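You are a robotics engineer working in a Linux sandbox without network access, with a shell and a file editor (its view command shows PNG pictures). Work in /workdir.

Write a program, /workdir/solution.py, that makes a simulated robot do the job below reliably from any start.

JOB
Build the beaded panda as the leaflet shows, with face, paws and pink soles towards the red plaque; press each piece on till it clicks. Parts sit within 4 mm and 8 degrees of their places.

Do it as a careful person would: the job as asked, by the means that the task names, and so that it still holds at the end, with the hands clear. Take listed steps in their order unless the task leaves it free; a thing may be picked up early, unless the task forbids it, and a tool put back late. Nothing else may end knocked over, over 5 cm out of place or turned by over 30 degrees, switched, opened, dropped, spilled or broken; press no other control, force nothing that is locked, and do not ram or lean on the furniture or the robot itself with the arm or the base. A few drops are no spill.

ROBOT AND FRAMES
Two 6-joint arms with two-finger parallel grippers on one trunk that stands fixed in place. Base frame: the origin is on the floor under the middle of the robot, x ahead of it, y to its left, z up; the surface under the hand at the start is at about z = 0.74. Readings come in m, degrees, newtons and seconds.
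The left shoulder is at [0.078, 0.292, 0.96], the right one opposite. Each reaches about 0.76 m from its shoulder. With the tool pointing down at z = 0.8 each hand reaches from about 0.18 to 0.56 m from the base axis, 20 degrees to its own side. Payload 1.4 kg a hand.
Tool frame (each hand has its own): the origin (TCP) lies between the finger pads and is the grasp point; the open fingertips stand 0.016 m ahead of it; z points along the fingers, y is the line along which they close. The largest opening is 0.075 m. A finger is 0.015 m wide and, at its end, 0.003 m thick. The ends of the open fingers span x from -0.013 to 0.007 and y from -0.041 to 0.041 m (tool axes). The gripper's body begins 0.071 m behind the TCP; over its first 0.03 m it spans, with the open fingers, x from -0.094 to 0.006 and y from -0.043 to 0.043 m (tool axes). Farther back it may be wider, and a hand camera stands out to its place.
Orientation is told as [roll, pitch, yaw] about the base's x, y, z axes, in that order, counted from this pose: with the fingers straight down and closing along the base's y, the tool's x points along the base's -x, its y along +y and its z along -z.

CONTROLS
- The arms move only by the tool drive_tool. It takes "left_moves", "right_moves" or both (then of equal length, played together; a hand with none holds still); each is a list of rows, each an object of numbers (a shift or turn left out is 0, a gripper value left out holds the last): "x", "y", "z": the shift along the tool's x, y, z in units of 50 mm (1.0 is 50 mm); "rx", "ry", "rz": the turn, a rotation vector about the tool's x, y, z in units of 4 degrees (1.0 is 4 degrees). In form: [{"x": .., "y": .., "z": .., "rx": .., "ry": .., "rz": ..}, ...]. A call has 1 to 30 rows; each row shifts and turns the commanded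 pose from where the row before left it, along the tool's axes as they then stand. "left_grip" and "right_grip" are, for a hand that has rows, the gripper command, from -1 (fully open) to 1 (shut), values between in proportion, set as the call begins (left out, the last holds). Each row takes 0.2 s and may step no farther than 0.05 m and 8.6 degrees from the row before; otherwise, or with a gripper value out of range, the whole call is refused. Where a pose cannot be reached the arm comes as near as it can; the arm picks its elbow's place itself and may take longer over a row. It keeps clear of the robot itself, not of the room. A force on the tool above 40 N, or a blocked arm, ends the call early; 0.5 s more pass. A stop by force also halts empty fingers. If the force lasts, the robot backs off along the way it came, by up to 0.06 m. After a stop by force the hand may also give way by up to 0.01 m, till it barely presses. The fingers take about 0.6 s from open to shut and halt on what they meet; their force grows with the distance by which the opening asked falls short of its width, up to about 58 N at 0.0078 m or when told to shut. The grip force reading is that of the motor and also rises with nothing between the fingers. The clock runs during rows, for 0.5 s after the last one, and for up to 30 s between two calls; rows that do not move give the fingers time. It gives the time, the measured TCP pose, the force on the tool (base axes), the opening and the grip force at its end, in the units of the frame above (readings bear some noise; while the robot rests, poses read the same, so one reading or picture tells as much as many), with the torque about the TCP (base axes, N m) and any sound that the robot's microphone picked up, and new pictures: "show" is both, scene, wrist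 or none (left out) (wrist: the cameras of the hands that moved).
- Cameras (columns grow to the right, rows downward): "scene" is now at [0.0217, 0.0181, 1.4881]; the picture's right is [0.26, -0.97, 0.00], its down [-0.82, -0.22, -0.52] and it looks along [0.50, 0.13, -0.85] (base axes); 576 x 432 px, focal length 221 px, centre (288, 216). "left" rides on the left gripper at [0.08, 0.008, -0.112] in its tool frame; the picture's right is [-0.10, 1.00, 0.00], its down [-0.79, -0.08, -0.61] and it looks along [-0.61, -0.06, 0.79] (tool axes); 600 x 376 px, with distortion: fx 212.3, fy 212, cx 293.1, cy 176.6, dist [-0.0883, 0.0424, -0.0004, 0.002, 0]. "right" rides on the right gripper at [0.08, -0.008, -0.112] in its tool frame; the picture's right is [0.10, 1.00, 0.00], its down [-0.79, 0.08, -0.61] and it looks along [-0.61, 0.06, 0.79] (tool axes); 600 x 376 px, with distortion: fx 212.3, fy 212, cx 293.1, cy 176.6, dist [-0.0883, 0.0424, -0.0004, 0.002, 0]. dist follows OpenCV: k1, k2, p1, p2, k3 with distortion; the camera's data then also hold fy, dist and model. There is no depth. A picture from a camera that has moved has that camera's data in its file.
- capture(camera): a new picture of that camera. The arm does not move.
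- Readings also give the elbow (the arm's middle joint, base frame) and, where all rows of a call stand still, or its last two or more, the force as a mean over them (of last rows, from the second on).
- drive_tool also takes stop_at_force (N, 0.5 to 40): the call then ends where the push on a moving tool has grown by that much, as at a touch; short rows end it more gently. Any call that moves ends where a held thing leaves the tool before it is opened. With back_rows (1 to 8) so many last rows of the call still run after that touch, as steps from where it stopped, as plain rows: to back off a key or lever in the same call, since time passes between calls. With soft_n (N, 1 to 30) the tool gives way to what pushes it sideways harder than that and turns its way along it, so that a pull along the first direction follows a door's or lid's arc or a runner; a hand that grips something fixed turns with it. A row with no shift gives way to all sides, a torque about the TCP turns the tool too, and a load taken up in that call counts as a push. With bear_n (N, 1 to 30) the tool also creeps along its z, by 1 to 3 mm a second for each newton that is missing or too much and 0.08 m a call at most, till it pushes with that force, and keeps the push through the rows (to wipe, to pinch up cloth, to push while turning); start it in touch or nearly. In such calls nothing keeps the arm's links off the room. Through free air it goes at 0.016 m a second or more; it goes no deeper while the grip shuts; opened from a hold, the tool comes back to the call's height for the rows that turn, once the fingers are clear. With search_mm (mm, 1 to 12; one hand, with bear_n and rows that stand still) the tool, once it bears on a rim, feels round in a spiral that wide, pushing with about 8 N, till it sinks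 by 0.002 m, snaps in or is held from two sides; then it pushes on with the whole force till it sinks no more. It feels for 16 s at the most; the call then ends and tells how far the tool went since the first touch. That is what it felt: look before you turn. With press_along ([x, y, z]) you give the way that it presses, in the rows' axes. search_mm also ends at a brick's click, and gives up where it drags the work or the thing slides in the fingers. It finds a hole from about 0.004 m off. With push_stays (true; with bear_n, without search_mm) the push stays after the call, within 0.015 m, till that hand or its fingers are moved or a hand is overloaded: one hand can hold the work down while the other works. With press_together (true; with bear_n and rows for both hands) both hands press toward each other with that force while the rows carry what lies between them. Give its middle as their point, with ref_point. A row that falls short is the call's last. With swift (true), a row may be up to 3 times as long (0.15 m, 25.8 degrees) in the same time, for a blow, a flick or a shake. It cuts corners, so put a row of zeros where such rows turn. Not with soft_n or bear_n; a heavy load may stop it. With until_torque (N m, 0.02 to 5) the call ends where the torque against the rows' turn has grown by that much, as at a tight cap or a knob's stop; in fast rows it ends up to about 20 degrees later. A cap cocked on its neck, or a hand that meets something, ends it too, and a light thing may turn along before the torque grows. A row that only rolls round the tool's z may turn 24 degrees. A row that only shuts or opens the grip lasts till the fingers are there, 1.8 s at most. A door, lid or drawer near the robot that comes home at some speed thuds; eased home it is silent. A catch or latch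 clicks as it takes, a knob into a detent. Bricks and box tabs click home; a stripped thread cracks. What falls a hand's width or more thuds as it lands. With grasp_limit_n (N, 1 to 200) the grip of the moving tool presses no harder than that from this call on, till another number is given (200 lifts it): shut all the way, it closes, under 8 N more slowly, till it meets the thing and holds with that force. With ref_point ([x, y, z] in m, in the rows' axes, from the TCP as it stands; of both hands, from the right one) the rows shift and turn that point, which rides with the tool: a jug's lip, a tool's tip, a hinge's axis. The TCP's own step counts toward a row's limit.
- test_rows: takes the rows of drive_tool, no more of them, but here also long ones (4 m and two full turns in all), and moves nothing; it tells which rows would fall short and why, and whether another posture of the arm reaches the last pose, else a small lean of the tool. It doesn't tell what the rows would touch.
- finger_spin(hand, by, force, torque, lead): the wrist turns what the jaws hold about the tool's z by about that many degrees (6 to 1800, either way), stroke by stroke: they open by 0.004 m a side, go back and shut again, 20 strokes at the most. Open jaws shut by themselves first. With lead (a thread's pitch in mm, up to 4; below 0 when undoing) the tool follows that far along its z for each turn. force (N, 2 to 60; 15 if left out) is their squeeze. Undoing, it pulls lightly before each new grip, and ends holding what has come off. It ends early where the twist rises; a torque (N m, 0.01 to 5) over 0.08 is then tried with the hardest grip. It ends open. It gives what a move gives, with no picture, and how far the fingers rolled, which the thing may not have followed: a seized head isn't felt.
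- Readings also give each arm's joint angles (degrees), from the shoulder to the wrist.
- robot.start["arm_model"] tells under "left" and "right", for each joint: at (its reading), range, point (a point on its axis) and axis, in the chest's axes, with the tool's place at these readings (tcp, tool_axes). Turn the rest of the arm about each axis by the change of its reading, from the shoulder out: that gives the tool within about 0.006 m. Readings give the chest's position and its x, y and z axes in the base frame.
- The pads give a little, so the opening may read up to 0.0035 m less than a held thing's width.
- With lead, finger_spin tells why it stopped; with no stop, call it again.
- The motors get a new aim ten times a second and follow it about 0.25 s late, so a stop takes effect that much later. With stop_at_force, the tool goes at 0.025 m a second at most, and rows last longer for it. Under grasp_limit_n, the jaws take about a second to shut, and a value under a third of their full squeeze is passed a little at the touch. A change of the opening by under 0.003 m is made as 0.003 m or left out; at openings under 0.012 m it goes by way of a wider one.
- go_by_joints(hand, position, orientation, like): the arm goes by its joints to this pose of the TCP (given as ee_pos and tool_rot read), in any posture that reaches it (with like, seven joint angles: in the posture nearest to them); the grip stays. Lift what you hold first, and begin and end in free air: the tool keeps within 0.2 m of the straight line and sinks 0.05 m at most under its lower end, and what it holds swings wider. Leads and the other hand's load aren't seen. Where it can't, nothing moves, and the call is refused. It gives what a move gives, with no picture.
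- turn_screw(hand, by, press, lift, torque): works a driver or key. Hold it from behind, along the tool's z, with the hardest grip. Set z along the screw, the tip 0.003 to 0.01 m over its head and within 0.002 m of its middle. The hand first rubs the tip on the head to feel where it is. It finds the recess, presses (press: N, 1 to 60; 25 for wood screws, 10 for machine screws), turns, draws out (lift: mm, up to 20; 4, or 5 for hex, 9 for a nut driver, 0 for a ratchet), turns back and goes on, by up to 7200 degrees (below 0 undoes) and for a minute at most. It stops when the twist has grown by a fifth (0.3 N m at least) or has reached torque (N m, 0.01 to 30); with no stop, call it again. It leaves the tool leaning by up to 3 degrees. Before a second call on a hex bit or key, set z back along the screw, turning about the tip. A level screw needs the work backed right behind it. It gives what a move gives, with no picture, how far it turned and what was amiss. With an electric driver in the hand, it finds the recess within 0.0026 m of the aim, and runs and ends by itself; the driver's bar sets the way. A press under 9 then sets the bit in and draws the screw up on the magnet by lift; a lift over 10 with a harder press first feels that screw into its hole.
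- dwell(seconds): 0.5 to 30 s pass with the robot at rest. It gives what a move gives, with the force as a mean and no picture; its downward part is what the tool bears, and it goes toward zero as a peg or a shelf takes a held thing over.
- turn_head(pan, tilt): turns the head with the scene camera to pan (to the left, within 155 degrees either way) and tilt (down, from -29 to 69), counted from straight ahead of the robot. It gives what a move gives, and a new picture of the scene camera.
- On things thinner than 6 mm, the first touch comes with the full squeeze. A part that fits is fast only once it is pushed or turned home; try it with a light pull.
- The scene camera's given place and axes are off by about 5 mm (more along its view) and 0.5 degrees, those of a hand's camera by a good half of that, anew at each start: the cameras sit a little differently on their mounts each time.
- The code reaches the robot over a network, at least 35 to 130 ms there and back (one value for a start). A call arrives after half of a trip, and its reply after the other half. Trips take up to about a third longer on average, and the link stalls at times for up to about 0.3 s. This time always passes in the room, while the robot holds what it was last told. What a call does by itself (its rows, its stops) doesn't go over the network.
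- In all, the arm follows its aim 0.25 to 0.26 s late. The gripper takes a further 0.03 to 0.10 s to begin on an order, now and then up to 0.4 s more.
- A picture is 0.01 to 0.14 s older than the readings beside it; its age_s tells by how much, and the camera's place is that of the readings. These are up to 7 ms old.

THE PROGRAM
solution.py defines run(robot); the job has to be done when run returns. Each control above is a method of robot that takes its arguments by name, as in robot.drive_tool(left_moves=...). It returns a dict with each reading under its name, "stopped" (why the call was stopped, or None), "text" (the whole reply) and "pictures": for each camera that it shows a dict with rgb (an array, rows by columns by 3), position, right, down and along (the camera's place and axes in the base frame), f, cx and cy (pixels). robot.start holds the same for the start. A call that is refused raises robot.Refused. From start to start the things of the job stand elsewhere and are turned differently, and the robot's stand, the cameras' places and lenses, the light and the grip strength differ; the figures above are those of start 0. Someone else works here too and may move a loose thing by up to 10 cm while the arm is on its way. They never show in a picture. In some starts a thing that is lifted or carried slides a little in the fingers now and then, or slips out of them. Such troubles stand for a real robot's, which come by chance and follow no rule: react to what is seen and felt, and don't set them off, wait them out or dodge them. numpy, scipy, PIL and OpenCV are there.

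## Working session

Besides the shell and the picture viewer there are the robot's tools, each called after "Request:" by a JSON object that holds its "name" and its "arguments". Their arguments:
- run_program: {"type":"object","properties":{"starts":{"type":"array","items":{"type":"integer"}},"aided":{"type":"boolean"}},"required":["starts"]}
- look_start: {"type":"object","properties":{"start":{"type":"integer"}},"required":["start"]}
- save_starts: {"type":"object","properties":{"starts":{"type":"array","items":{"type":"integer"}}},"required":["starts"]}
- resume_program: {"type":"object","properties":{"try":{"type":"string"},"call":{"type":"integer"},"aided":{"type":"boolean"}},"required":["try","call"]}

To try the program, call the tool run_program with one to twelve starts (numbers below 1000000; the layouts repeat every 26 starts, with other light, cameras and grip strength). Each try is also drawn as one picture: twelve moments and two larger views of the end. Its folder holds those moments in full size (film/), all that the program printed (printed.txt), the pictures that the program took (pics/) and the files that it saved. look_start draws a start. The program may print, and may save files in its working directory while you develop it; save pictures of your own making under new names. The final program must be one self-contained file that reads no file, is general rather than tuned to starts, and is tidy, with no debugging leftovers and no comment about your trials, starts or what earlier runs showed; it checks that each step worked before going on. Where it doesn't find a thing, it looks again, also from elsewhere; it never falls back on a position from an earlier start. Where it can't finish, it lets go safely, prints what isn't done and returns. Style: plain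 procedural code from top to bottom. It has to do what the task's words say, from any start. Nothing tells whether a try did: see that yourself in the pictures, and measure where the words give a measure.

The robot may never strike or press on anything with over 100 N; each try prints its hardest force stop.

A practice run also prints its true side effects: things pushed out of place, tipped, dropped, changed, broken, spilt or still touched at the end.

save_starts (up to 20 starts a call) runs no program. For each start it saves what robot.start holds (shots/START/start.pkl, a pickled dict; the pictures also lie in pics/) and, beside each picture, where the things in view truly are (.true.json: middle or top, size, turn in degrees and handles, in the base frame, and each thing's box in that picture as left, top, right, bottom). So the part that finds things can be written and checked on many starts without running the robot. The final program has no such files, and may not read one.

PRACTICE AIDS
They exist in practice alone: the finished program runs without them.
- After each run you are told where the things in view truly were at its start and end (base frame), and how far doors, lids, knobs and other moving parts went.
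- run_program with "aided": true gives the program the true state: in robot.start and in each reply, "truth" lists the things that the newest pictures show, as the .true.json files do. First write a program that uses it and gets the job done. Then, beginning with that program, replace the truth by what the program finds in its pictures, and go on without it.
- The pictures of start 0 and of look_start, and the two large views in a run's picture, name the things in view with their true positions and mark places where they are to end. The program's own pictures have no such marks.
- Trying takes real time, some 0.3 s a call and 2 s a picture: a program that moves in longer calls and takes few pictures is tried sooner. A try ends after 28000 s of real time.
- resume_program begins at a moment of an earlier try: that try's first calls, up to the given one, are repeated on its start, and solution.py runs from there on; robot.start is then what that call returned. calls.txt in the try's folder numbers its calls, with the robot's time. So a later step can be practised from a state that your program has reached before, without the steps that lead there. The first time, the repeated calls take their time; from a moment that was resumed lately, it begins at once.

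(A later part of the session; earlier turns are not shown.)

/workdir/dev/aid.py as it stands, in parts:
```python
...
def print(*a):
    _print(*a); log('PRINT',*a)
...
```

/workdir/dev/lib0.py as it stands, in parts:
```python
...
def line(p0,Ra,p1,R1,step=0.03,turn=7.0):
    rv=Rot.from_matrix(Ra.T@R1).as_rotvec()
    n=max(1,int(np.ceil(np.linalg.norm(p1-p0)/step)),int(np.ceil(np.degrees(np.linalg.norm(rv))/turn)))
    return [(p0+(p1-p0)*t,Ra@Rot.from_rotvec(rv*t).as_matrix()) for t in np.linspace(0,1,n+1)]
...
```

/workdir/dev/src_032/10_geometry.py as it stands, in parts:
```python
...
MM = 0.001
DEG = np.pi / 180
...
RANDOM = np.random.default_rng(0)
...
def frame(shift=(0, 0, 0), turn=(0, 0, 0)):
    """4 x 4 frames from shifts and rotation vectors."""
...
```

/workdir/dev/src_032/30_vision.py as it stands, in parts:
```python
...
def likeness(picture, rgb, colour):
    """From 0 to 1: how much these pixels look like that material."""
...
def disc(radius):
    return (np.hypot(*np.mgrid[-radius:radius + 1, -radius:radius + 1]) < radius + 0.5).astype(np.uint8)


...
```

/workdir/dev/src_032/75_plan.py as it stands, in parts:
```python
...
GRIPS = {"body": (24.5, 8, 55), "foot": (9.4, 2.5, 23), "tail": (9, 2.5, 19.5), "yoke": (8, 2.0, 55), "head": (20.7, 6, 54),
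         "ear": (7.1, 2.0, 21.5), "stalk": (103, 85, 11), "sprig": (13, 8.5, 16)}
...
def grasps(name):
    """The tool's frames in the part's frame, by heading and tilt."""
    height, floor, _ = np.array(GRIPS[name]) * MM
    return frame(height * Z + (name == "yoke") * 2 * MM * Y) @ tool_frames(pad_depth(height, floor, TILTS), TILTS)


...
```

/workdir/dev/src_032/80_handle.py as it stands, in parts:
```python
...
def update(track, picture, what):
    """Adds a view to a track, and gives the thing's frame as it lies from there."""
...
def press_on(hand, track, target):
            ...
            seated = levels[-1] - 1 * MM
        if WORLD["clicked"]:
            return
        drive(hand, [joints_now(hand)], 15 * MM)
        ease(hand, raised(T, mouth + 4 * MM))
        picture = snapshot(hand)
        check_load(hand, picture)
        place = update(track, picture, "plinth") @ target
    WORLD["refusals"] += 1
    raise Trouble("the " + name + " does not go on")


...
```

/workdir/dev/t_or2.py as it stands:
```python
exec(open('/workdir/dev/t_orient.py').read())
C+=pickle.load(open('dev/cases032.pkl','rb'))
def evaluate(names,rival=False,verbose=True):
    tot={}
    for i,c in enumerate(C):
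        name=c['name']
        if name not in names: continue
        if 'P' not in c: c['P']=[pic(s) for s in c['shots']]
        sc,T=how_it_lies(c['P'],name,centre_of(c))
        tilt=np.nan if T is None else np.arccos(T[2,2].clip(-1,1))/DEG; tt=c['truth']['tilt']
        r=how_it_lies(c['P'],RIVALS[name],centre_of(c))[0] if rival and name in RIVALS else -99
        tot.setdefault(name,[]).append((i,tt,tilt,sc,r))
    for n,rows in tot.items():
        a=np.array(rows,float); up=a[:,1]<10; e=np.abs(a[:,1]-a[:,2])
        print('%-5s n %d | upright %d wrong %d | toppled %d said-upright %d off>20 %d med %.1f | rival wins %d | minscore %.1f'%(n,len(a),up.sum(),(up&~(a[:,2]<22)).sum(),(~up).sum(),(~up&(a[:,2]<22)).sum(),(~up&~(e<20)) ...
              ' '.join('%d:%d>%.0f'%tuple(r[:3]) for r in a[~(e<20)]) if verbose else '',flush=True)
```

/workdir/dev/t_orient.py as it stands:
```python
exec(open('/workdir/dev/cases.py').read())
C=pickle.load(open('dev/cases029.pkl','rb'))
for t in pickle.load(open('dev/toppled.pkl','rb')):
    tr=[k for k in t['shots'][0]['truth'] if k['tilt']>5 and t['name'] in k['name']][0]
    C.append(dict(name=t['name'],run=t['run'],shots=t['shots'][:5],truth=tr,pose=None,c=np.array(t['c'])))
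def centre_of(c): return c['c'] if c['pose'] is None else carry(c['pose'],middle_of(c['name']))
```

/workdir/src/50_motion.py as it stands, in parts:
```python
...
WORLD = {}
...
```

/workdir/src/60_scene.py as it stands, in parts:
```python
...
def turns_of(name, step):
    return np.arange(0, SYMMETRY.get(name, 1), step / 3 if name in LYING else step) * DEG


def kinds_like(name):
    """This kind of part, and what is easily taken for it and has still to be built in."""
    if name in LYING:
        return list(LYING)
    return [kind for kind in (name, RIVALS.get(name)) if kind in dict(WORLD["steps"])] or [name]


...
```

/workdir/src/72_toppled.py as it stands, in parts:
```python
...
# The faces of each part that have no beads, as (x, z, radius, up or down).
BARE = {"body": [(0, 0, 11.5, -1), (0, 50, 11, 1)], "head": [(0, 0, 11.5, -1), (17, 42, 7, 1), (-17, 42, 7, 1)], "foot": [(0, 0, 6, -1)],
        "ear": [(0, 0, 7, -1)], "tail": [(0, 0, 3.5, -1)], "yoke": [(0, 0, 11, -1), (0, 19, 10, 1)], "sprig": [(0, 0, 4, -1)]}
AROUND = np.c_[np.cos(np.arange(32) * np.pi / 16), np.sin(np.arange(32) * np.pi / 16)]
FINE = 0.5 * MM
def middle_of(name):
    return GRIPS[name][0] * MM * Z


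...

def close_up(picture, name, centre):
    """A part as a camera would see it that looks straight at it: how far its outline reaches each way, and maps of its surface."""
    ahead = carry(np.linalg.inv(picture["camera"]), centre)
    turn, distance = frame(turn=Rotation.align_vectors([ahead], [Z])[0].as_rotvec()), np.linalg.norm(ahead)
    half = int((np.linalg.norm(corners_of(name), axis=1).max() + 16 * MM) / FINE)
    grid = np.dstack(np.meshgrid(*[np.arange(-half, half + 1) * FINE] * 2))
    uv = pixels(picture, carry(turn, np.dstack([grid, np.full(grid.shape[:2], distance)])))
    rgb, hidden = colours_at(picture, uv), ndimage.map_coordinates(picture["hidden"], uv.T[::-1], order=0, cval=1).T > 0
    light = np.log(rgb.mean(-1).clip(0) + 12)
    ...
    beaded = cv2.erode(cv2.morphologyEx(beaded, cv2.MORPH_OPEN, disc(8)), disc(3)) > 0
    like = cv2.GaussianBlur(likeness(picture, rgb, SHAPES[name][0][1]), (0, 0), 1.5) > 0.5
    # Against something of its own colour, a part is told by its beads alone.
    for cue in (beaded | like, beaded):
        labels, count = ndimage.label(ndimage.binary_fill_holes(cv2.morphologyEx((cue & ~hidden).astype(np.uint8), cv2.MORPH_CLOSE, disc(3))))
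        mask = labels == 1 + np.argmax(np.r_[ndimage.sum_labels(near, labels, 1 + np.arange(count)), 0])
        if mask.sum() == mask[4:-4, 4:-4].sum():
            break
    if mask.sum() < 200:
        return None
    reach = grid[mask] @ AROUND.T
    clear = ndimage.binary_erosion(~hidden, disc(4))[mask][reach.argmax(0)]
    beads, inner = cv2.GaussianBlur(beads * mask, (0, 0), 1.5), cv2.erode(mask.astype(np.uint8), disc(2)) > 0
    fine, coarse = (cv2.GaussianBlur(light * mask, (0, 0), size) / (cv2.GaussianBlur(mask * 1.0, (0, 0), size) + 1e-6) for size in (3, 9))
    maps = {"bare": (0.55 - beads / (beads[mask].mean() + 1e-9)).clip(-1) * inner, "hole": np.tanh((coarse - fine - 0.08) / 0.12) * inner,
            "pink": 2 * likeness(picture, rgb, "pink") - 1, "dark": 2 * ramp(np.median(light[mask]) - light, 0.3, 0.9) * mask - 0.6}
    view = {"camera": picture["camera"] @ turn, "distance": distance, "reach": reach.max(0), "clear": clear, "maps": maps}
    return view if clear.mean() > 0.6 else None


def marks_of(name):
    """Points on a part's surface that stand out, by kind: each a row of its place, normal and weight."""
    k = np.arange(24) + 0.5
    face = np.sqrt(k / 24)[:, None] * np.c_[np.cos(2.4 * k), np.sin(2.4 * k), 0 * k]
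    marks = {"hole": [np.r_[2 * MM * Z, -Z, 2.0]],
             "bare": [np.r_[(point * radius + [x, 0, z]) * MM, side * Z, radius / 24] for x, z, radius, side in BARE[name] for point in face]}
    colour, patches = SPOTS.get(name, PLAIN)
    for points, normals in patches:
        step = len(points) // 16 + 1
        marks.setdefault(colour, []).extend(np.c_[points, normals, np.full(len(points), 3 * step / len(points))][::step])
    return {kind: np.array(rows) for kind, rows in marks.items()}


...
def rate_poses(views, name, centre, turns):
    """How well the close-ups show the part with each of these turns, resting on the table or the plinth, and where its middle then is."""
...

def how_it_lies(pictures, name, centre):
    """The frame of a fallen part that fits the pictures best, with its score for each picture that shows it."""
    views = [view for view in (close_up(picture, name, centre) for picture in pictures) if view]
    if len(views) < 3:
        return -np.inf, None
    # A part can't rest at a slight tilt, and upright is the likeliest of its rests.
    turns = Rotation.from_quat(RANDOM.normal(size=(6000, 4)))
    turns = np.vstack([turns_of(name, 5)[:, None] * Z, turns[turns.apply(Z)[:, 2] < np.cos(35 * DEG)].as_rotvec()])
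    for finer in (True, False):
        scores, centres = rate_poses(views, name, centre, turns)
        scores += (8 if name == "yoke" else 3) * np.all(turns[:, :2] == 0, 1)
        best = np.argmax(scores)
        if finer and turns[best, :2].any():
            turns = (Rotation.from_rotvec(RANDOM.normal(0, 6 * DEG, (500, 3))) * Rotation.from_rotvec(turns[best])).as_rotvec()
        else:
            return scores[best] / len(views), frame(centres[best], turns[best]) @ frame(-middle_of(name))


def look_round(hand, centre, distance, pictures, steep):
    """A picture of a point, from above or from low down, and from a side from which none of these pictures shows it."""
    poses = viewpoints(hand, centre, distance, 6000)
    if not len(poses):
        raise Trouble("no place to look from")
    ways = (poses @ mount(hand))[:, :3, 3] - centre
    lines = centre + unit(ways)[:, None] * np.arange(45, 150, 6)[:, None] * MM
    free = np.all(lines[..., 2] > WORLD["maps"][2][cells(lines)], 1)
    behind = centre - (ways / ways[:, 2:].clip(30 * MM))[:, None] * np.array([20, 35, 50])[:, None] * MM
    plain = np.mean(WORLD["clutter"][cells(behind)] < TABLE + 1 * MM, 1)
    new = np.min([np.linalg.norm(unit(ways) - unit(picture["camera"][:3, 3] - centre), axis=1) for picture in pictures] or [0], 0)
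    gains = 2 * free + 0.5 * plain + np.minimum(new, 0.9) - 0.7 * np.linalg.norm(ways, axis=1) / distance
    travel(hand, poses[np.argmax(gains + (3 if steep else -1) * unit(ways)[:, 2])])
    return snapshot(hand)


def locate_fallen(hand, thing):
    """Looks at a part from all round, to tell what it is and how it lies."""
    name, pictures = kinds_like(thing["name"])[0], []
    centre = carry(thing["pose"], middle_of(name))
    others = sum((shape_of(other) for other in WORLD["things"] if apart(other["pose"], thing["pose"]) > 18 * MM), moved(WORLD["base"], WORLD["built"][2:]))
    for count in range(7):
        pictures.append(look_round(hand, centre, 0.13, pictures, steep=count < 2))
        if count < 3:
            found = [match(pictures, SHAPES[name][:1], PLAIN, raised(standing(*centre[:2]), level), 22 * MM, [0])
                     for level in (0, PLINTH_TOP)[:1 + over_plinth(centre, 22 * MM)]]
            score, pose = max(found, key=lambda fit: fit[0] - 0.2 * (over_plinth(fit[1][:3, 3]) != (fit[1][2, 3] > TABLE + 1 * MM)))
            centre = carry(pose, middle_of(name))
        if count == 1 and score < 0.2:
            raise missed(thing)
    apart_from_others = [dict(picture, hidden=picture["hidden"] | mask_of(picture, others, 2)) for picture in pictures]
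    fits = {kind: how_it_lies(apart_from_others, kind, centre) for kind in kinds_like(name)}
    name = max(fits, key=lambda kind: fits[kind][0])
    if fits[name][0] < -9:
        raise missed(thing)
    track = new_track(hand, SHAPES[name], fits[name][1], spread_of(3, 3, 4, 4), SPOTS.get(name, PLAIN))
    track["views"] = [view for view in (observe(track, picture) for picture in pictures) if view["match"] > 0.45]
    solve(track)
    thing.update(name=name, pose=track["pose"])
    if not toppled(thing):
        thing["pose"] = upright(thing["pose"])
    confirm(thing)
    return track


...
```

View /tmp/v.png

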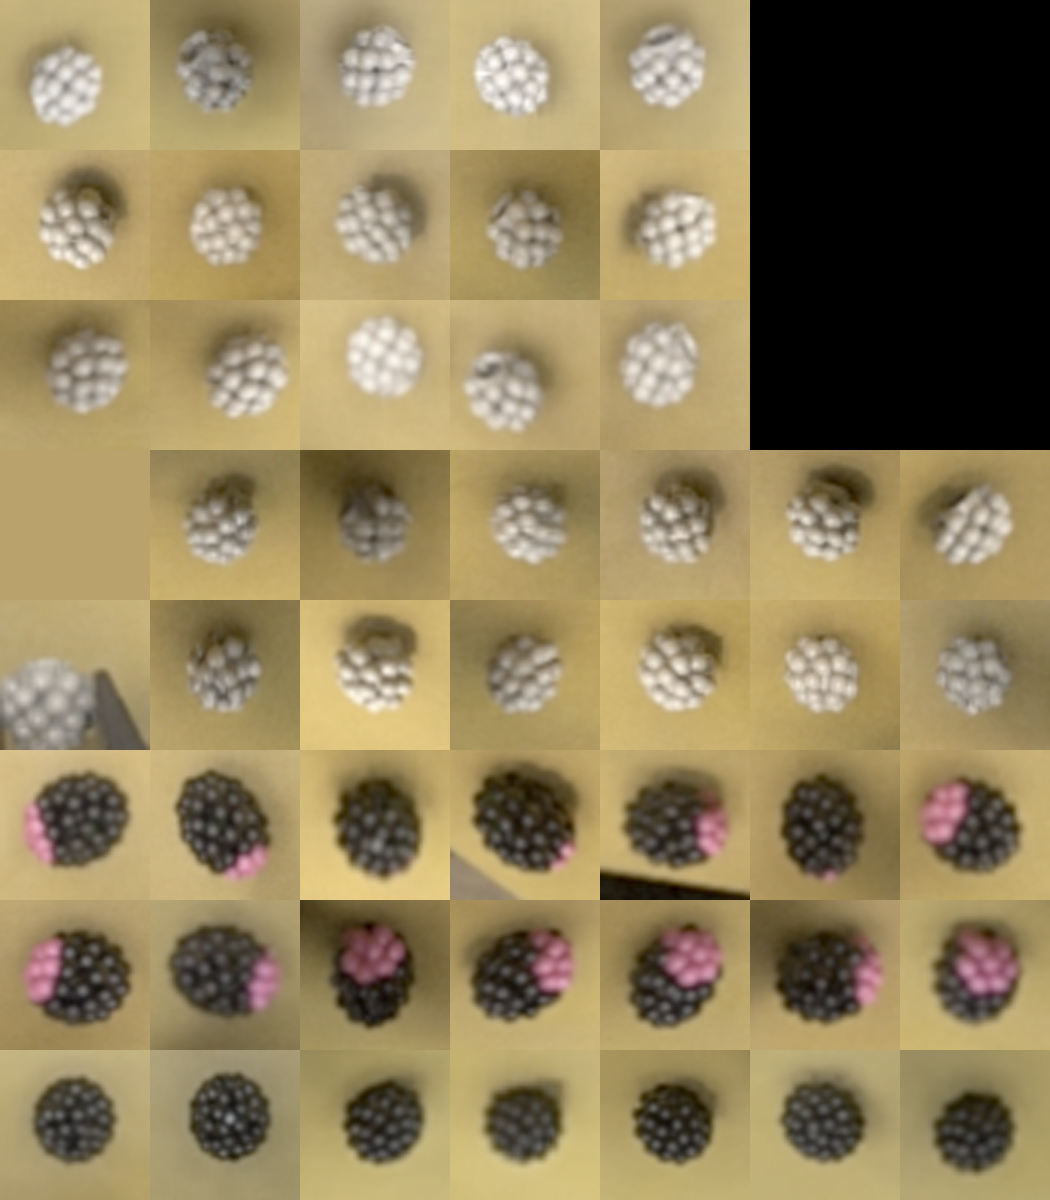

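```bash
cd /workdir && cat > /tmp/e1.py <<'E'
exec(open('/workdir/dev/t_or2.py').read())
src=open('src/72_toppled.py').read()
def variant(*pairs):
    s=src
    for a,b in pairs:
        assert a in s,a
        s=s.replace(a,b)
    exec(s,globals())
A=('''marks = {"hole": [np.r_[2 * MM * Z, -Z, 2.0]],''','''marks = {"hole": [np.r_[2 * MM * Z, -Z, 0.0 if name in ("foot","ear") else 2.0]],''')
B=('face = np.sqrt(k / 24)','face = np.sqrt(0.2 + k / 30)')
B2=('"foot": [(0, 0, 6, -1)]','"foot": [(0, 0, 6.5, -1)]')
Cc=('< np.cos(35 * DEG)]','< np.cos(55 * DEG)]')
C2=('''Rotation.from_rotvec(turns[best])).as_rotvec()
''','''Rotation.from_rotvec(turns[best]))
            turns = turns[turns.apply(Z)[:, 2] < np.cos(55 * DEG)].as_rotvec()
''')
D=('''    reach = grid[mask] @ AROUND.T''','''    mask = cv2.morphologyEx(mask.astype(np.uint8), cv2.MORPH_CLOSE, disc(14)) > 0
    reach = grid[mask] @ AROUND.T''')
W=('side * Z, radius / 24]','side * Z, radius / 12]')
V={'A':[A],'AB':[A,B,B2],'ABC':[A,B,B2,Cc,C2],'ABCD':[A,B,B2,Cc,C2,D],'ABCDW':[A,B,B2,Cc,C2,D,W],'ABCW':[A,B,B2,Cc,C2,W]}
for k in sys.argv[2].split(','):
    variant(*V[k]); print(k); evaluate(sys.argv[1].split(','))
E
(OMP_NUM_THREADS=1 python /tmp/e1.py foot A,ABC,ABCD,ABCDW,ABCW > /tmp/o1 &  OMP_NUM_THREADS=1 python /tmp/e1.py ear,tail ABC,ABCD,ABCDW,ABCW > /tmp/o2; wait); cat /tmp/o1 /tmp/o2
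```

```text
A
foot  n 61 | upright 32 wrong 5 | toppled 29 said-upright 9 off>20 15 med 24.1 | rival wins 1 | minscore -12.9 57:137>164 70:125>0 71:80>104 156:145>44 158:72>146 162:0>nan 167:0>30 174:0>47 178:118>68 179:109>62 181:0>48 200:141>0 201:125>0 202:125>0 203:125>0 204:125>0 208:141>0 209:113>0 210:125>0 237:0>81
ABC
foot  n 61 | upright 32 wrong 3 | toppled 29 said-upright 12 off>20 15 med 54.4 | rival wins 1 | minscore -12.9 26:149>58 69:125>0 70:125>0 71:80>0 156:145>62 158:72>126 159:80>0 162:0>nan 174:0>58 200:141>0 201:125>0 202:125>0 203:125>0 204:125>0 208:141>0 209:113>0 210:125>0 237:0>76
ABCD
foot  n 61 | upright 32 wrong 2 | toppled 29 said-upright 12 off>20 18 med 53.6 | rival wins 2 | minscore -4.4 69:125>0 70:125>0 71:80>0 133:80>nan 156:145>67 158:72>126 159:80>0 162:0>nan 177:137>171 178:118>65 179:109>63 200:141>0 201:125>0 202:125>0 203:125>0 204:125>0 208:141>0 209:113>0 210:125>0 237:0>80
ABCDW
foot  n 61 | upright 32 wrong 2 | toppled 29 said-upright 8 off>20 11 med 13.0 | rival wins 2 | minscore -4.4 69:125>158 71:80>0 133:80>nan 162:0>nan 200:141>0 201:125>0 202:125>0 203:125>0 204:125>0 207:125>160 208:141>0 210:125>0 237:0>74
ABCW
foot  n 61 | upright 32 wrong 3 | toppled 29 said-upright 10 off>20 10 med 12.4 | rival wins 1 | minscore -13.0 59:80>0 71:80>0 132:0>83 162:0>nan 200:141>0 201:125>0 202:125>0 203:125>0 204:125>0 208:141>0 209:113>0 210:125>0 237:0>76
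ABC
tail  n 30 | upright 5 wrong 1 | toppled 25 said-upright 12 off>20 12 med 15.8 | rival wins 1 | minscore -1.8 2:73>0 4:73>0 7:75>0 10:94>0 16:79>0 36:71>0 38:71>0 50:71>0 53:79>0 77:79>0 84:111>0 137:73>0 183:0>nan
ear   n 45 | upright 26 wrong 0 | toppled 19 said-upright 0 off>20 2 med 7.0 | rival wins 0 | minscore -8.4 166:85>56 168:85>56
ABCD
tail  n 30 | upright 5 wrong 1 | toppled 25 said-upright 12 off>20 12 med 15.7 | rival wins 1 | minscore -1.8 2:73>0 4:73>0 7:75>0 10:94>0 16:79>0 36:71>0 38:71>0 50:71>0 53:79>0 77:79>0 84:111>0 137:73>0 183:0>nan
ear   n 45 | upright 26 wrong 0 | toppled 19 said-upright 0 off>20 2 med 6.2 | rival wins 0 | minscore -6.3 166:85>57 168:85>58
ABCDW
tail  n 30 | upright 5 wrong 1 | toppled 25 said-upright 10 off>20 10 med 15.1 | rival wins 1 | minscore -1.8 2:73>0 4:73>0 7:75>0 10:94>0 16:79>0 36:71>0 38:71>0 53:79>0 77:79>0 84:111>0 183:0>nan
ear   n 45 | upright 26 wrong 4 | toppled 19 said-upright 0 off>20 2 med 5.9 | rival wins 0 | minscore -6.3 93:0>57 166:85>58 168:85>57 217:0>61 235:0>55 236:0>57
ABCW
tail  n 30 | upright 5 wrong 1 | toppled 25 said-upright 10 off>20 10 med 17.2 | rival wins 1 | minscore -1.8 2:73>0 4:73>0 7:75>0 10:94>0 16:79>0 36:71>0 38:71>0 53:79>0 77:79>0 84:111>0 183:0>nan
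ear   n 45 | upright 26 wrong 3 | toppled 19 said-upright 0 off>20 2 med 6.8 | rival wins 0 | minscore -8.0 93:0>58 166:85>56 168:85>58 217:0>60 236:0>57
```

```bash
cd /workdir && cat > /tmp/v.py <<'E'
exec(open('/workdir/dev/t_or2.py').read())
src=open('src/72_toppled.py').read().replace('"maps": maps}','"maps": maps,"light":light,"mask":mask,"rgb":rgb}'); exec(src)
def streaks(light,mask,L):
    sm=cv2.GaussianBlur(light,(0,0),1.0); out=[]
    for a in np.arange(8)*np.pi/8:
        k=cv2.line(np.zeros((2*L+1,2*L+1),np.float32),(int(round(L-L*np.cos(a))),int(round(L-L*np.sin(a)))),(int(round(L+L*np.cos(a))),int(round(L+L*np.sin(a)))),1); k/=k.sum()
        d=(cv2.Sobel(sm,-1,1,0)*np.cos(a)+cv2.Sobel(sm,-1,0,1)*np.sin(a))
        out.append(cv2.filter2D(np.abs(d),-1,k))
    r=np.min(out,0); return r/np.median(r[mask])
rows=[]
for i in map(int,sys.argv[1].split(',')):
    c=C[i]; V=[close_up(pic(s),c['name'],centre_of(c)) for s in c['shots']]; V=[v for v in V if v]
    cr=lambda a:cv2.resize(a[len(a)//2-40:len(a)//2+40,len(a)//2-40:len(a)//2+40],(150,150))
    r=[cr((255*(v['rgb'][...,::-1].clip(0,255)/255)**0.6).astype(np.uint8)) for v in V]
    rows.append(np.hstack(r+[np.zeros((150,150,3),np.uint8)]*(7-len(r))))
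    r=[cv2.cvtColor(cr((128+127*((0.75-streaks(v['light'].astype(np.float32),v['mask'],6))*2).clip(-1,1)*cv2.dilate(v['mask'].astype(np.uint8),disc(2))).astype(np.uint8)),cv2.COLOR_GRAY2BGR) for v in V]
    rows.append(np.hstack(r+[np.zeros((150,150,3),np.uint8)]*(7-len(r))))
cv2.imwrite('/tmp/v.png',np.vstack(rows))
E
OMP_NUM_THREADS=1 python /tmp/v.py 203,208,209,174
```

```text
(no output)
```

View /tmp/v.png

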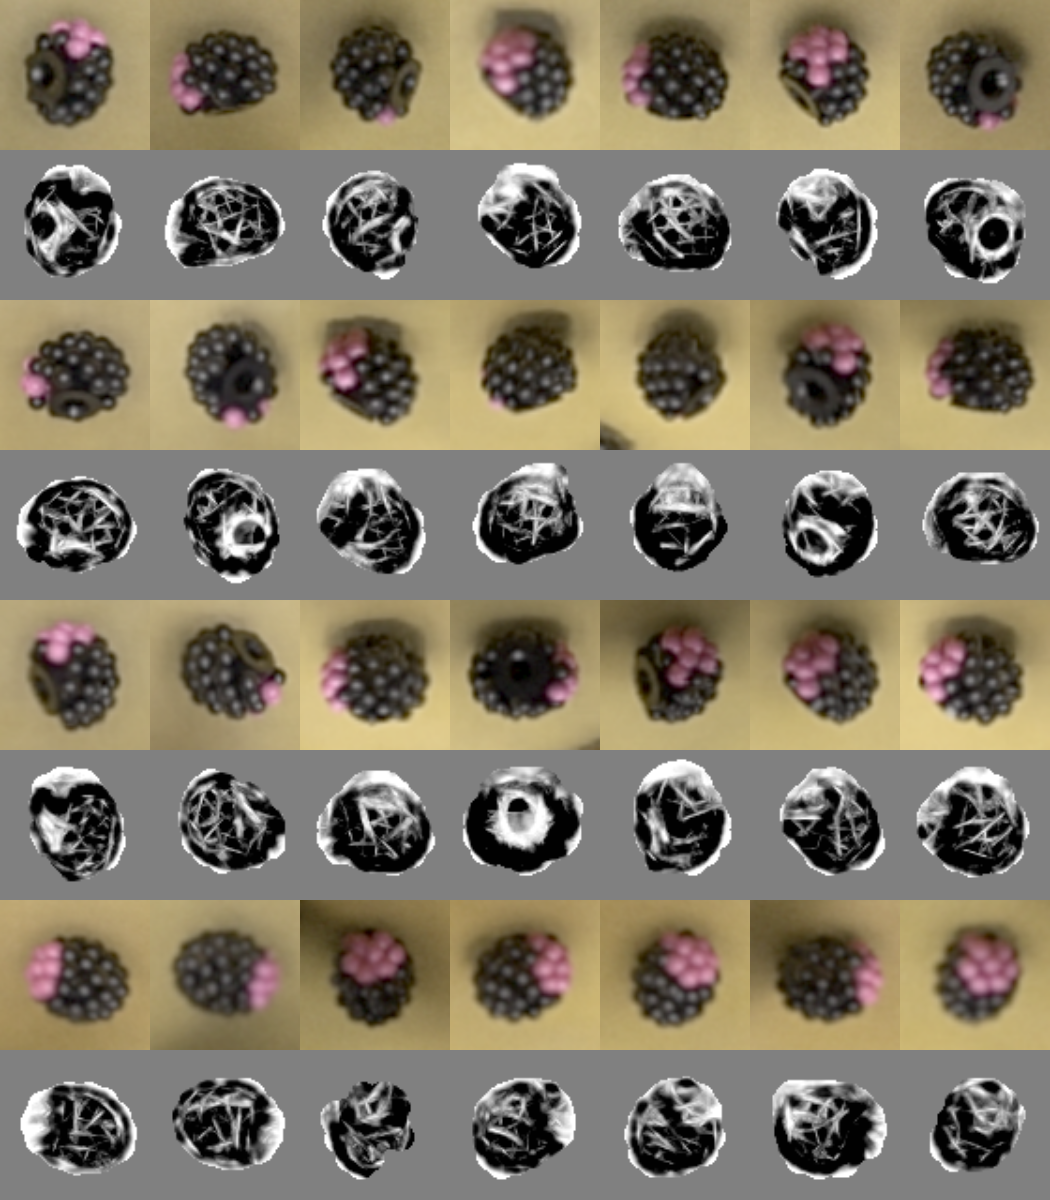

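```bash
cd /workdir && cat > /tmp/e1.py <<'E'
exec(open('/workdir/dev/t_or2.py').read())
src=open('src/72_toppled.py').read()
def variant(*pairs):
    s=src
    for a,b in pairs:
        assert a in s,a
        s=s.replace(a,b)
    exec(s,globals())
def roughness(light,L=6):
    dx,dy=(ndimage.gaussian_filter(light,1.2,order) for order in ((0,1),(1,0)))
    lines=[cv2.line(np.zeros((2*L+1,2*L+1)),*np.round(L+L*np.array([way,-way])).astype(int).tolist(),1) for way in AROUND[:16:2]]
    return np.min([cv2.filter2D(np.abs(dx*way[0]+dy*way[1]),-1,line/line.sum()) for way,line in zip(AROUND[:16:2],lines)],0)
def R(w,r=5.2,thr=0.7): return [('''    view = {"camera"''','''    rough = roughness(light)
    maps["ring"] = (2 * (%f - rough / np.median(rough[inner]))).clip(-1, 1) * (cv2.dilate(mask.astype(np.uint8), disc(1)) > 0) - (maps["pink"] + 1) / 2
    view = {"camera"'''%thr),
 ('''    colour, patches =''','''    marks["ring"] = [np.r_[%f * MM * way, 0, -Z, %f / 16] for way in AROUND[::2]]
    colour, patches ='''%(r,w))]
Cc=('< np.cos(35 * DEG)]','< np.cos(55 * DEG)]')
C2=('''Rotation.from_rotvec(turns[best])).as_rotvec()
''','''Rotation.from_rotvec(turns[best]))
            turns = turns[turns.apply(Z)[:, 2] < np.cos(55 * DEG)].as_rotvec()
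''')
D=('''    reach = grid[mask] @ AROUND.T''','''    mask = cv2.morphologyEx(mask.astype(np.uint8), cv2.MORPH_CLOSE, disc(14)) > 0
    reach = grid[mask] @ AROUND.T''')
V={'C':[Cc,C2],'CR6':[Cc,C2]+R(6),'CR12':[Cc,C2]+R(12),'CDR12':[Cc,C2,D]+R(12),'CR12t':[Cc,C2]+R(12,thr=0.85),'CR8t':[Cc,C2]+R(8,thr=0.85)}
for k in sys.argv[2].split(','):
    variant(*V[k]); print(k); evaluate(sys.argv[1].split(','))
E
(OMP_NUM_THREADS=1 python /tmp/e1.py foot C,CR6,CR12,CDR12,CR12t,CR8t > /tmp/o1 &  OMP_NUM_THREADS=1 python /tmp/e1.py ear,tail C,CR6,CR12,CR8t > /tmp/o2; wait); cat /tmp/o1 /tmp/o2
```

```text
C
foot  n 61 | upright 32 wrong 4 | toppled 29 said-upright 7 off>20 8 med 7.9 | rival wins 1 | minscore -12.9 71:80>0 162:0>nan 174:0>57 178:118>143 181:0>60 202:125>0 203:125>0 204:125>0 208:141>0 209:113>0 210:125>0 237:0>81
CR6
foot  n 61 | upright 32 wrong 3 | toppled 29 said-upright 5 off>20 5 med 3.0 | rival wins 1 | minscore -12.9 59:80>0 71:80>0 132:0>80 162:0>nan 203:125>0 204:125>0 209:113>0 237:0>78
CR12
foot  n 61 | upright 32 wrong 4 | toppled 29 said-upright 5 off>20 5 med 3.0 | rival wins 1 | minscore -13.0 71:80>0 132:0>77 162:0>nan 174:0>57 203:125>0 204:125>0 208:141>0 209:113>0 237:0>78
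CDR12
foot  n 61 | upright 32 wrong 3 | toppled 29 said-upright 3 off>20 5 med 3.2 | rival wins 2 | minscore -3.5 71:80>105 132:0>78 133:80>nan 162:0>nan 203:125>0 204:125>0 209:113>0 237:0>79
CR12t
foot  n 61 | upright 32 wrong 5 | toppled 29 said-upright 1 off>20 2 med 2.9 | rival wins 1 | minscore -12.7 59:80>0 71:80>103 132:0>80 162:0>nan 167:0>87 174:0>56 237:0>96
CR8t
foot  n 61 | upright 32 wrong 4 | toppled 29 said-upright 0 off>20 1 med 2.4 | rival wins 1 | minscore -13.0 71:80>104 132:0>82 162:0>nan 167:0>86 237:0>96
C
tail  n 30 | upright 5 wrong 1 | toppled 25 said-upright 11 off>20 11 med 15.3 | rival wins 1 | minscore -1.7 2:73>0 7:75>0 10:94>0 16:79>0 36:71>0 38:71>0 50:71>0 53:79>0 77:79>0 84:111>0 137:73>0 183:0>nan
ear   n 45 | upright 26 wrong 1 | toppled 19 said-upright 0 off>20 2 med 2.8 | rival wins 0 | minscore -7.5 93:0>59 166:85>55 168:85>56
CR6
tail  n 30 | upright 5 wrong 1 | toppled 25 said-upright 13 off>20 13 med 71.0 | rival wins 1 | minscore -1.8 2:73>0 4:73>0 7:75>0 10:94>0 16:79>0 19:130>0 36:71>0 38:71>0 50:71>0 53:79>0 77:79>0 84:111>0 137:73>0 183:0>nan
ear   n 45 | upright 26 wrong 0 | toppled 19 said-upright 1 off>20 3 med 2.4 | rival wins 0 | minscore -8.1 166:85>55 168:85>59 188:162>0
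CR12
tail  n 30 | upright 5 wrong 1 | toppled 25 said-upright 16 off>20 16 med 73.0 | rival wins 1 | minscore -1.8 2:73>0 4:73>0 7:75>0 8:128>0 10:94>0 16:79>0 17:122>0 19:130>0 36:71>0 38:71>0 50:71>0 53:79>0 77:79>0 84:111>0 137:73>0 139:111>0 183:0>nan
ear   n 45 | upright 26 wrong 0 | toppled 19 said-upright 1 off>20 3 med 1.8 | rival wins 0 | minscore -8.6 166:85>55 188:162>0 231:139>72
CR8t
tail  n 30 | upright 5 wrong 2 | toppled 25 said-upright 10 off>20 10 med 7.0 | rival wins 1 | minscore -1.8 2:73>0 4:73>0 7:75>0 11:0>152 16:79>0 36:71>0 38:71>0 50:71>0 53:79>0 77:79>0 137:73>0 183:0>nan
ear   n 45 | upright 26 wrong 3 | toppled 19 said-upright 1 off>20 2 med 2.7 | rival wins 0 | minscore -7.3 93:0>58 166:85>56 188:162>0 217:0>59 235:0>62
```

```bash
cd /workdir && OMP_NUM_THREADS=1 python /tmp/v.py 132,167,237,188
```

```text
(no output)
```

View /tmp/v.png

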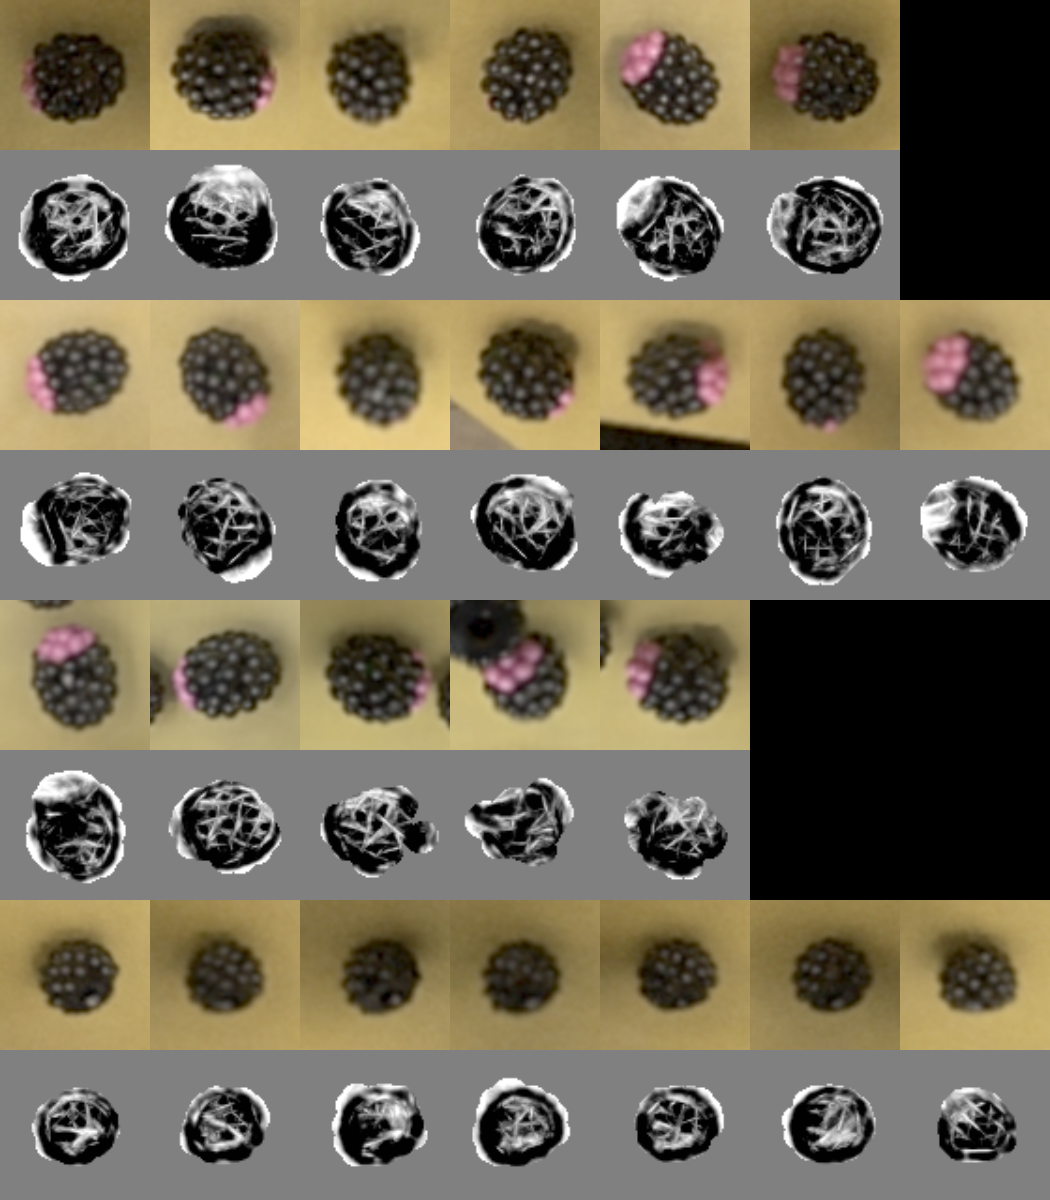

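```bash
cd /workdir && python - <<'E'
s=open('/tmp/e1.py').read()
s=s.replace('def R(w,r=5.2,thr=0.7)','def R(w,r=5.2,thr=0.7,m="mask")').replace('''np.median(rough[inner]))).clip(-1, 1) * (cv2.dilate(mask.astype(np.uint8), disc(1)) > 0) - (maps["pink"] + 1) / 2
    view = {"camera"\'\'\'%thr)''','''np.median(rough[ndimage.binary_erosion(mask, disc(5)) & (maps["pink"]<0)]))).clip(-1, 1) * %s - (maps["pink"] + 1) / 2
    view = {"camera"\'\'\'%(thr,m))''')
s=s.replace("V={","V={'a':[Cc,C2]+R(8,thr=0.85),'b':[Cc,C2]+R(8,thr=0.95),'c':[Cc,C2]+R(8,thr=0.9,m='inner'),'d':[Cc,C2,D]+R(8,thr=0.9),'e':[Cc,C2]+R(5,thr=0.95),")
open('/tmp/e1.py','w').write(s)
E
(OMP_NUM_THREADS=1 python /tmp/e1.py foot a,b,c,d,e > /tmp/o1 2>&1 &  OMP_NUM_THREADS=1 python /tmp/e1.py ear,tail a,b,c,e > /tmp/o2 2>&1; wait); cat /tmp/o1 /tmp/o2 | grep -v -i warn
```

```text
a
foot  n 61 | upright 32 wrong 5 | toppled 29 said-upright 3 off>20 3 med 2.7 | rival wins 1 | minscore -13.0 71:80>0 132:0>78 162:0>nan 174:0>56 181:0>58 204:125>0 209:113>0 237:0>97
b
foot  n 61 | upright 32 wrong 3 | toppled 29 said-upright 1 off>20 2 med 3.0 | rival wins 1 | minscore -13.0 59:80>0 71:80>111 132:0>82 162:0>nan 237:0>96
c
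foot  n 61 | upright 32 wrong 4 | toppled 29 said-upright 1 off>20 1 med 2.3 | rival wins 1 | minscore -13.0 71:80>0 132:0>80 162:0>nan 174:0>55 237:0>100
d
foot  n 61 | upright 32 wrong 4 | toppled 29 said-upright 2 off>20 3 med 2.9 | rival wins 2 | minscore -3.5 59:80>0 71:80>0 132:0>81 133:80>nan 162:0>nan 167:0>72 237:0>98
e
foot  n 61 | upright 32 wrong 3 | toppled 29 said-upright 5 off>20 5 med 3.0 | rival wins 1 | minscore -12.9 59:80>0 71:80>0 132:0>80 162:0>nan 202:125>0 203:125>0 209:113>0 237:0>106
a
tail  n 30 | upright 5 wrong 1 | toppled 25 said-upright 11 off>20 11 med 10.8 | rival wins 1 | minscore -1.8 2:73>0 4:73>0 7:75>0 10:94>0 16:79>0 19:130>0 36:71>0 38:71>0 53:79>0 77:79>0 137:73>0 183:0>nan
ear   n 45 | upright 26 wrong 2 | toppled 19 said-upright 1 off>20 2 med 2.8 | rival wins 0 | minscore -7.6 93:0>58 166:85>55 188:162>0 217:0>56
b
tail  n 30 | upright 5 wrong 1 | toppled 25 said-upright 7 off>20 10 med 7.0 | rival wins 1 | minscore -1.8 2:73>0 4:73>0 7:75>0 16:79>110 36:71>0 38:71>0 50:71>91 53:79>0 77:79>0 137:73>112 183:0>nan
ear   n 45 | upright 26 wrong 6 | toppled 19 said-upright 1 off>20 3 med 3.0 | rival wins 0 | minscore -7.0 93:0>60 164:0>55 166:85>61 168:85>58 188:162>0 217:0>59 230:0>133 235:0>61 236:0>60
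c
tail  n 30 | upright 5 wrong 1 | toppled 25 said-upright 12 off>20 12 med 10.7 | rival wins 1 | minscore -1.8 2:73>0 4:73>0 7:75>0 10:94>0 16:79>0 36:71>0 38:71>0 50:71>0 53:79>0 77:79>0 84:111>0 137:73>0 183:0>nan
ear   n 45 | upright 26 wrong 2 | toppled 19 said-upright 0 off>20 2 med 2.2 | rival wins 0 | minscore -7.2 93:0>58 166:85>60 168:85>58 217:0>59
e
tail  n 30 | upright 5 wrong 1 | toppled 25 said-upright 9 off>20 11 med 10.8 | rival wins 1 | minscore -1.8 2:73>0 4:73>0 7:75>0 10:94>0 16:79>109 36:71>0 38:71>0 50:71>91 53:79>0 77:79>0 137:73>0 183:0>nan
ear   n 45 | upright 26 wrong 3 | toppled 19 said-upright 1 off>20 3 med 2.5 | rival wins 0 | minscore -7.3 93:0>57 164:0>59 166:85>57 168:85>57 188:162>0 217:0>59
```

```bash
cd /workdir && cat > /tmp/ed.py <<'E'
exec(open('dev/ed.py').read())
sub('72','''AROUND = np.c_''','''# A part can't rest at a slight tilt.
LEAST_TILT = {"foot": 55, "ear": 70, "tail": 65}
AROUND = np.c_''')
sub('72','''def close_up(''','''def roughness(light):
    """How much the light changes along the smoothest short line through each point; it hardly does on the flat ring round a hole."""
    slope = np.dstack([ndimage.gaussian_filter(light, 1.2, order) for order in ((0, 1), (1, 0))])
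    lines = [cv2.line(np.zeros((13, 13)), *np.round(6 + 6 * np.array([way, -way])).astype(int).tolist(), 1) for way in AROUND[:16:2]]
    return np.min([cv2.filter2D(np.abs(slope @ way), -1, line / line.sum()) for way, line in zip(AROUND[:16:2], lines)], 0)


def close_up(''')
sub('72','''    if mask.sum() < 200:
        return None''','''    pink, rough = likeness(picture, rgb, "pink"), roughness(light)
    core = ndimage.binary_erosion(mask, disc(5)) & (pink < 0.5)
    if core.sum() < 20:
        return None''')
sub('72','''            "pink": 2 * likeness(picture, rgb, "pink") - 1, "dark"''','''            "ring": (1.8 - 2 * rough / (np.median(rough[core]) + 1e-9)).clip(-1, 1) * inner - pink,
            "pink": 2 * pink - 1, "dark"''')
sub('72','''    marks = {"hole": [np.r_[2 * MM * Z, -Z, 2.0]],''','''    marks = {"hole": [np.r_[2 * MM * Z, -Z, 2.0]], "ring": [np.r_[min(5.2, BARE[name][0][2]) * MM * way, 0, -Z, 0.5] for way in AROUND[::2]],''')
cut('72','def how_it_lies','def look_round','''def how_it_lies(pictures, name, centre, odds):
    """The frame of a fallen part that fits the pictures best, with its score for each picture; standing upright is given these odds."""
    views = [view for view in (close_up(picture, name, centre) for picture in pictures) if view]
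    if len(views) < 3:
        return -np.inf, None
    tilted, erect = Rotation.from_quat(RANDOM.normal(size=(6000, 4))), turns_of(name, 5)[:, None] * Z
    for finer in (True, False):
        turns = np.vstack([erect, tilted[tilted.apply(Z)[:, 2] < np.cos(LEAST_TILT.get(name, 35) * DEG)].as_rotvec()])
        scores, centres = rate_poses(views, name, centre, turns)
        scores[:len(erect)] += odds + 5 * (name == "yoke")
        best = np.argmax(scores)
        if finer:
            tilted = Rotation.from_rotvec(RANDOM.normal(0, 6 * DEG, (500, 3))) * Rotation.from_rotvec(turns[len(erect) + np.argmax(scores[len(erect):])])
    return scores[best] / len(views), frame(centres[best], turns[best]) @ frame(-middle_of(name))


''')
sub('72','''    fits = {kind: how_it_lies(apart_from_others, kind, centre) for kind in kinds_like(name)}
''','''    # Upright is a part's likeliest rest, unless it has just been taken for upright and would not go on.
    odds = -3 if WORLD.pop("doubted", None) == name else 3
    fits = {kind: how_it_lies(apart_from_others, kind, centre, odds) for kind in kinds_like(name)}
''')
sub('80','''    WORLD["refusals"] += 1
''','''    WORLD.update(refusals=WORLD["refusals"] + 1, doubted=name if name in WORLD["fallen"] else None)
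''')
sub('75','''    """The tool's frames in the part's frame, by heading and tilt."""
    height, floor, _ = np.array(GRIPS[name]) * MM
''','''    """The tool's frames in the part's frame, by heading and tilt; after every other refusal the fingertips stay higher."""
    height, floor, _ = (np.array(GRIPS[name]) + [0, 2 * (WORLD["refusals"] % 2), 0]) * MM
''')
E
python /tmp/ed.py; cat dev/ed.py dev/load.py; sed -i 's/how_it_lies(c\[.P.\],name,centre_of(c))/how_it_lies(c["P"],name,centre_of(c),ODDS)/; s/RIVALS\[name\],centre_of(c))/RIVALS[name],centre_of(c),ODDS)/' dev/t_or2.py; sed -i 's/lambda r,p,n,c:log(.   lies/lambda r,p,n,c,o:log(\x27   lies/' dev/aid.py; grep -n "lies" dev/aid.py
cat > /tmp/e0.py <<'E'
exec(open('/workdir/dev/t_or2.py').read())
for ODDS in map(float,sys.argv[2].split(',')):
    print(ODDS); evaluate(sys.argv[1].split(','),rival=ODDS>0)
E
(OMP_NUM_THREADS=1 python /tmp/e0.py foot,body,head,sprig 3,-3 >/tmp/o1 2>&1 &  OMP_NUM_THREADS=1 python /tmp/e0.py ear,tail,yoke 3,-3 >/tmp/o2 2>&1; wait); cat /tmp/o1 /tmp/o2
```

```text
def sub(f,old,new,cnt=1):
    f='/workdir/src/'+[g for g in __import__('os').listdir('/workdir/src') if g.startswith(f)][0] if f[0].isdigit() else f
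    s=open(f).read(); assert old in s,(f,old); open(f,'w').write(s.replace(old,new) if cnt==0 else s.replace(old,new,cnt))
def cut(f,a,b,new):
    f='/workdir/src/'+[g for g in __import__('os').listdir('/workdir/src') if g.startswith(f)][0] if f[0].isdigit() else f
    s=open(f).read(); i=s.index(a); j=s.index(b,i) if b else len(s); open(f,'w').write(s[:i]+new+s[j:])
import glob,pickle,json,sys,time
for _f in sorted(glob.glob('/workdir/src/[0-9]*.py')): exec(compile(open(_f).read(),_f,'exec'))
exec(open('/workdir/dev/draw.py').read())
np.set_printoptions(precision=2,suppress=True,linewidth=170)
def tool_of(r,h): return frame(r[h+'_ee_pos'],(Rotation.from_euler('xyz',r[h+'_tool_rot'],degrees=True)*Rotation.from_rotvec(np.pi*Y)).as_rotvec())
MOUNT={'left':frame([0.0799,0.00793,-0.11173],[-0.49677,-0.54735,1.6016]),'right':frame([0.08013,-0.00796,-0.11097],[-0.53382,-0.48362,1.4156])}
44:wrapped('how_it_lies',lambda r,p,n,c,o:log('   lies',n,'%.1f'%r[0],r[1] is not None and tilt_of(r[1])))
3.0
body  n 22 | upright 8 wrong 7 | toppled 14 said-upright 0 off>20 3 med 3.6 | rival wins 0 | minscore -7.7 12:49>141 35:0>175 44:0>178 74:48>129 116:0>172 141:0>174 172:0>180 220:0>175 227:50>133 228:0>179
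head  n 45 | upright 14 wrong 0 | toppled 31 said-upright 0 off>20 1 med 2.6 | rival wins 3 | minscore -20.1 76:124>nan
foot  n 61 | upright 32 wrong 4 | toppled 29 said-upright 0 off>20 1 med 3.3 | rival wins 1 | minscore -12.9 71:80>103 132:0>76 162:0>nan 174:0>56 237:0>99
sprig n 23 | upright 13 wrong 0 | toppled 10 said-upright 0 off>20 1 med 3.1 | rival wins 0 | minscore -16.0 151:121>77
-3.0
body  n 22 | upright 8 wrong 8 | toppled 14 said-upright 0 off>20 3 med 3.0 | rival wins 0 | minscore -7.7 12:49>141 35:0>174 44:0>171 74:48>135 116:0>173 141:0>173 143:0>170 172:0>179 220:0>174 227:50>130 228:0>178
head  n 45 | upright 14 wrong 0 | toppled 31 said-upright 0 off>20 1 med 2.5 | rival wins 1 | minscore -20.0 76:124>nan
foot  n 61 | upright 32 wrong 29 | toppled 29 said-upright 0 off>20 1 med 2.9 | rival wins 1 | minscore -12.9 71:80>56 87:0>64 88:0>56 89:0>63 90:0>57 131:0>88 132:0>82 135:0>68 136:0>59 155:0>69 160:0>60 161:0>82 162:0>nan 165:0>56 167:0>74 173:0>57 174:0>55 175:0>72 180:0>66 181:0>55 184:0>56 194:0>56 205:0>58 219:0>59 221:0>76 222:0>68 223:0>86 224:0>61 225:0>98 237:0>102
sprig n 23 | upright 13 wrong 0 | toppled 10 said-upright 0 off>20 1 med 2.6 | rival wins 0 | minscore -16.1 151:121>74
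3.0
yoke  n 10 | upright 7 wrong 7 | toppled 3 said-upright 0 off>20 0 med 0.7 | rival wins 1 | minscore -4.3 0:0>172 1:0>nan 6:0>178 117:0>172 146:0>173 212:0>177 213:0>173
tail  n 30 | upright 5 wrong 2 | toppled 25 said-upright 10 off>20 11 med 13.7 | rival wins 1 | minscore -1.8 2:73>0 4:73>0 7:75>0 10:94>0 16:79>105 36:71>0 38:71>0 53:79>0 77:79>0 84:111>0 137:73>0 140:0>74 183:0>nan
ear   n 45 | upright 26 wrong 1 | toppled 19 said-upright 0 off>20 0 med 2.3 | rival wins 2 | minscore -7.1 217:0>72
-3.0
yoke  n 10 | upright 7 wrong 7 | toppled 3 said-upright 0 off>20 0 med 1.3 | rival wins 1 | minscore -4.7 0:0>171 1:0>nan 6:0>178 117:0>171 146:0>174 212:0>176 213:0>174
tail  n 30 | upright 5 wrong 5 | toppled 25 said-upright 0 off>20 4 med 8.8 | rival wins 1 | minscore -2.1 4:73>99 5:0>75 7:75>95 11:0>92 16:79>105 38:71>104 39:0>76 140:0>74 183:0>nan
ear   n 45 | upright 26 wrong 22 | toppled 19 said-upright 0 off>20 0 med 2.3 | rival wins 0 | minscore -7.2 14:0>70 45:0>70 92:0>70 93:0>70 97:0>84 115:0>76 163:0>113 164:0>71 170:0>71 185:0>73 186:0>70 187:0>153 192:0>70 193:0>72 214:0>73 216:0>71 217:0>72 218:0>70 230:0>133 234:0>70 235:0>71 236:0>87
```

```bash
cd /workdir && cat > /tmp/ed.py <<'E'
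exec(open('dev/ed.py').read())
sub('72','''"ring": [np.r_[min(5.2, BARE[name][0][2]) * MM * way, 0, -Z, 0.5] for way in AROUND[::2]],''','''"ring": [np.r_[5.2 * MM * way, 0, -Z, 0.5 * (name in ("foot", "ear"))] for way in AROUND[::2]],''')
sub('72','''    # Upright is a part's likeliest rest, unless it has just been taken for upright and would not go on.
    odds = -3 if WORLD.pop("doubted", None) == name else 3
''','''    # Upright is the likeliest rest; but a tail on its side looks much the same, and is turned once it would not go on.
    odds = -3 if name == "tail" and WORLD.pop("doubted", False) else 3
''')
sub('80','''doubted=name if name in WORLD["fallen"] else None''','''doubted=name == "tail" and name in WORLD["fallen"]''')
E
python /tmp/ed.py; (OMP_NUM_THREADS=1 python /tmp/e0.py foot,body,sprig 3 >/tmp/o1 2>&1 &  OMP_NUM_THREADS=1 python /tmp/e0.py tail,yoke,head 3 >/tmp/o2 2>&1; wait); cat /tmp/o1 /tmp/o2
```

```text
3.0
body  n 22 | upright 8 wrong 0 | toppled 14 said-upright 0 off>20 0 med 3.4 | rival wins 0 | minscore -7.7 
foot  n 61 | upright 32 wrong 6 | toppled 29 said-upright 0 off>20 1 med 2.8 | rival wins 1 | minscore -12.9 71:80>103 132:0>82 162:0>nan 167:0>59 174:0>56 181:0>61 237:0>100
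sprig n 23 | upright 13 wrong 0 | toppled 10 said-upright 0 off>20 1 med 2.6 | rival wins 0 | minscore -15.7 151:121>75
3.0
yoke  n 10 | upright 7 wrong 1 | toppled 3 said-upright 0 off>20 0 med 2.9 | rival wins 1 | minscore -5.5 1:0>nan
tail  n 30 | upright 5 wrong 1 | toppled 25 said-upright 10 off>20 10 med 11.0 | rival wins 1 | minscore -1.7 2:73>0 7:75>0 10:94>0 16:79>0 36:71>0 38:71>0 50:71>0 53:79>0 77:79>0 84:111>0 183:0>nan
head  n 45 | upright 14 wrong 0 | toppled 31 said-upright 0 off>20 1 med 1.9 | rival wins 3 | minscore -20.0 76:124>nan
```

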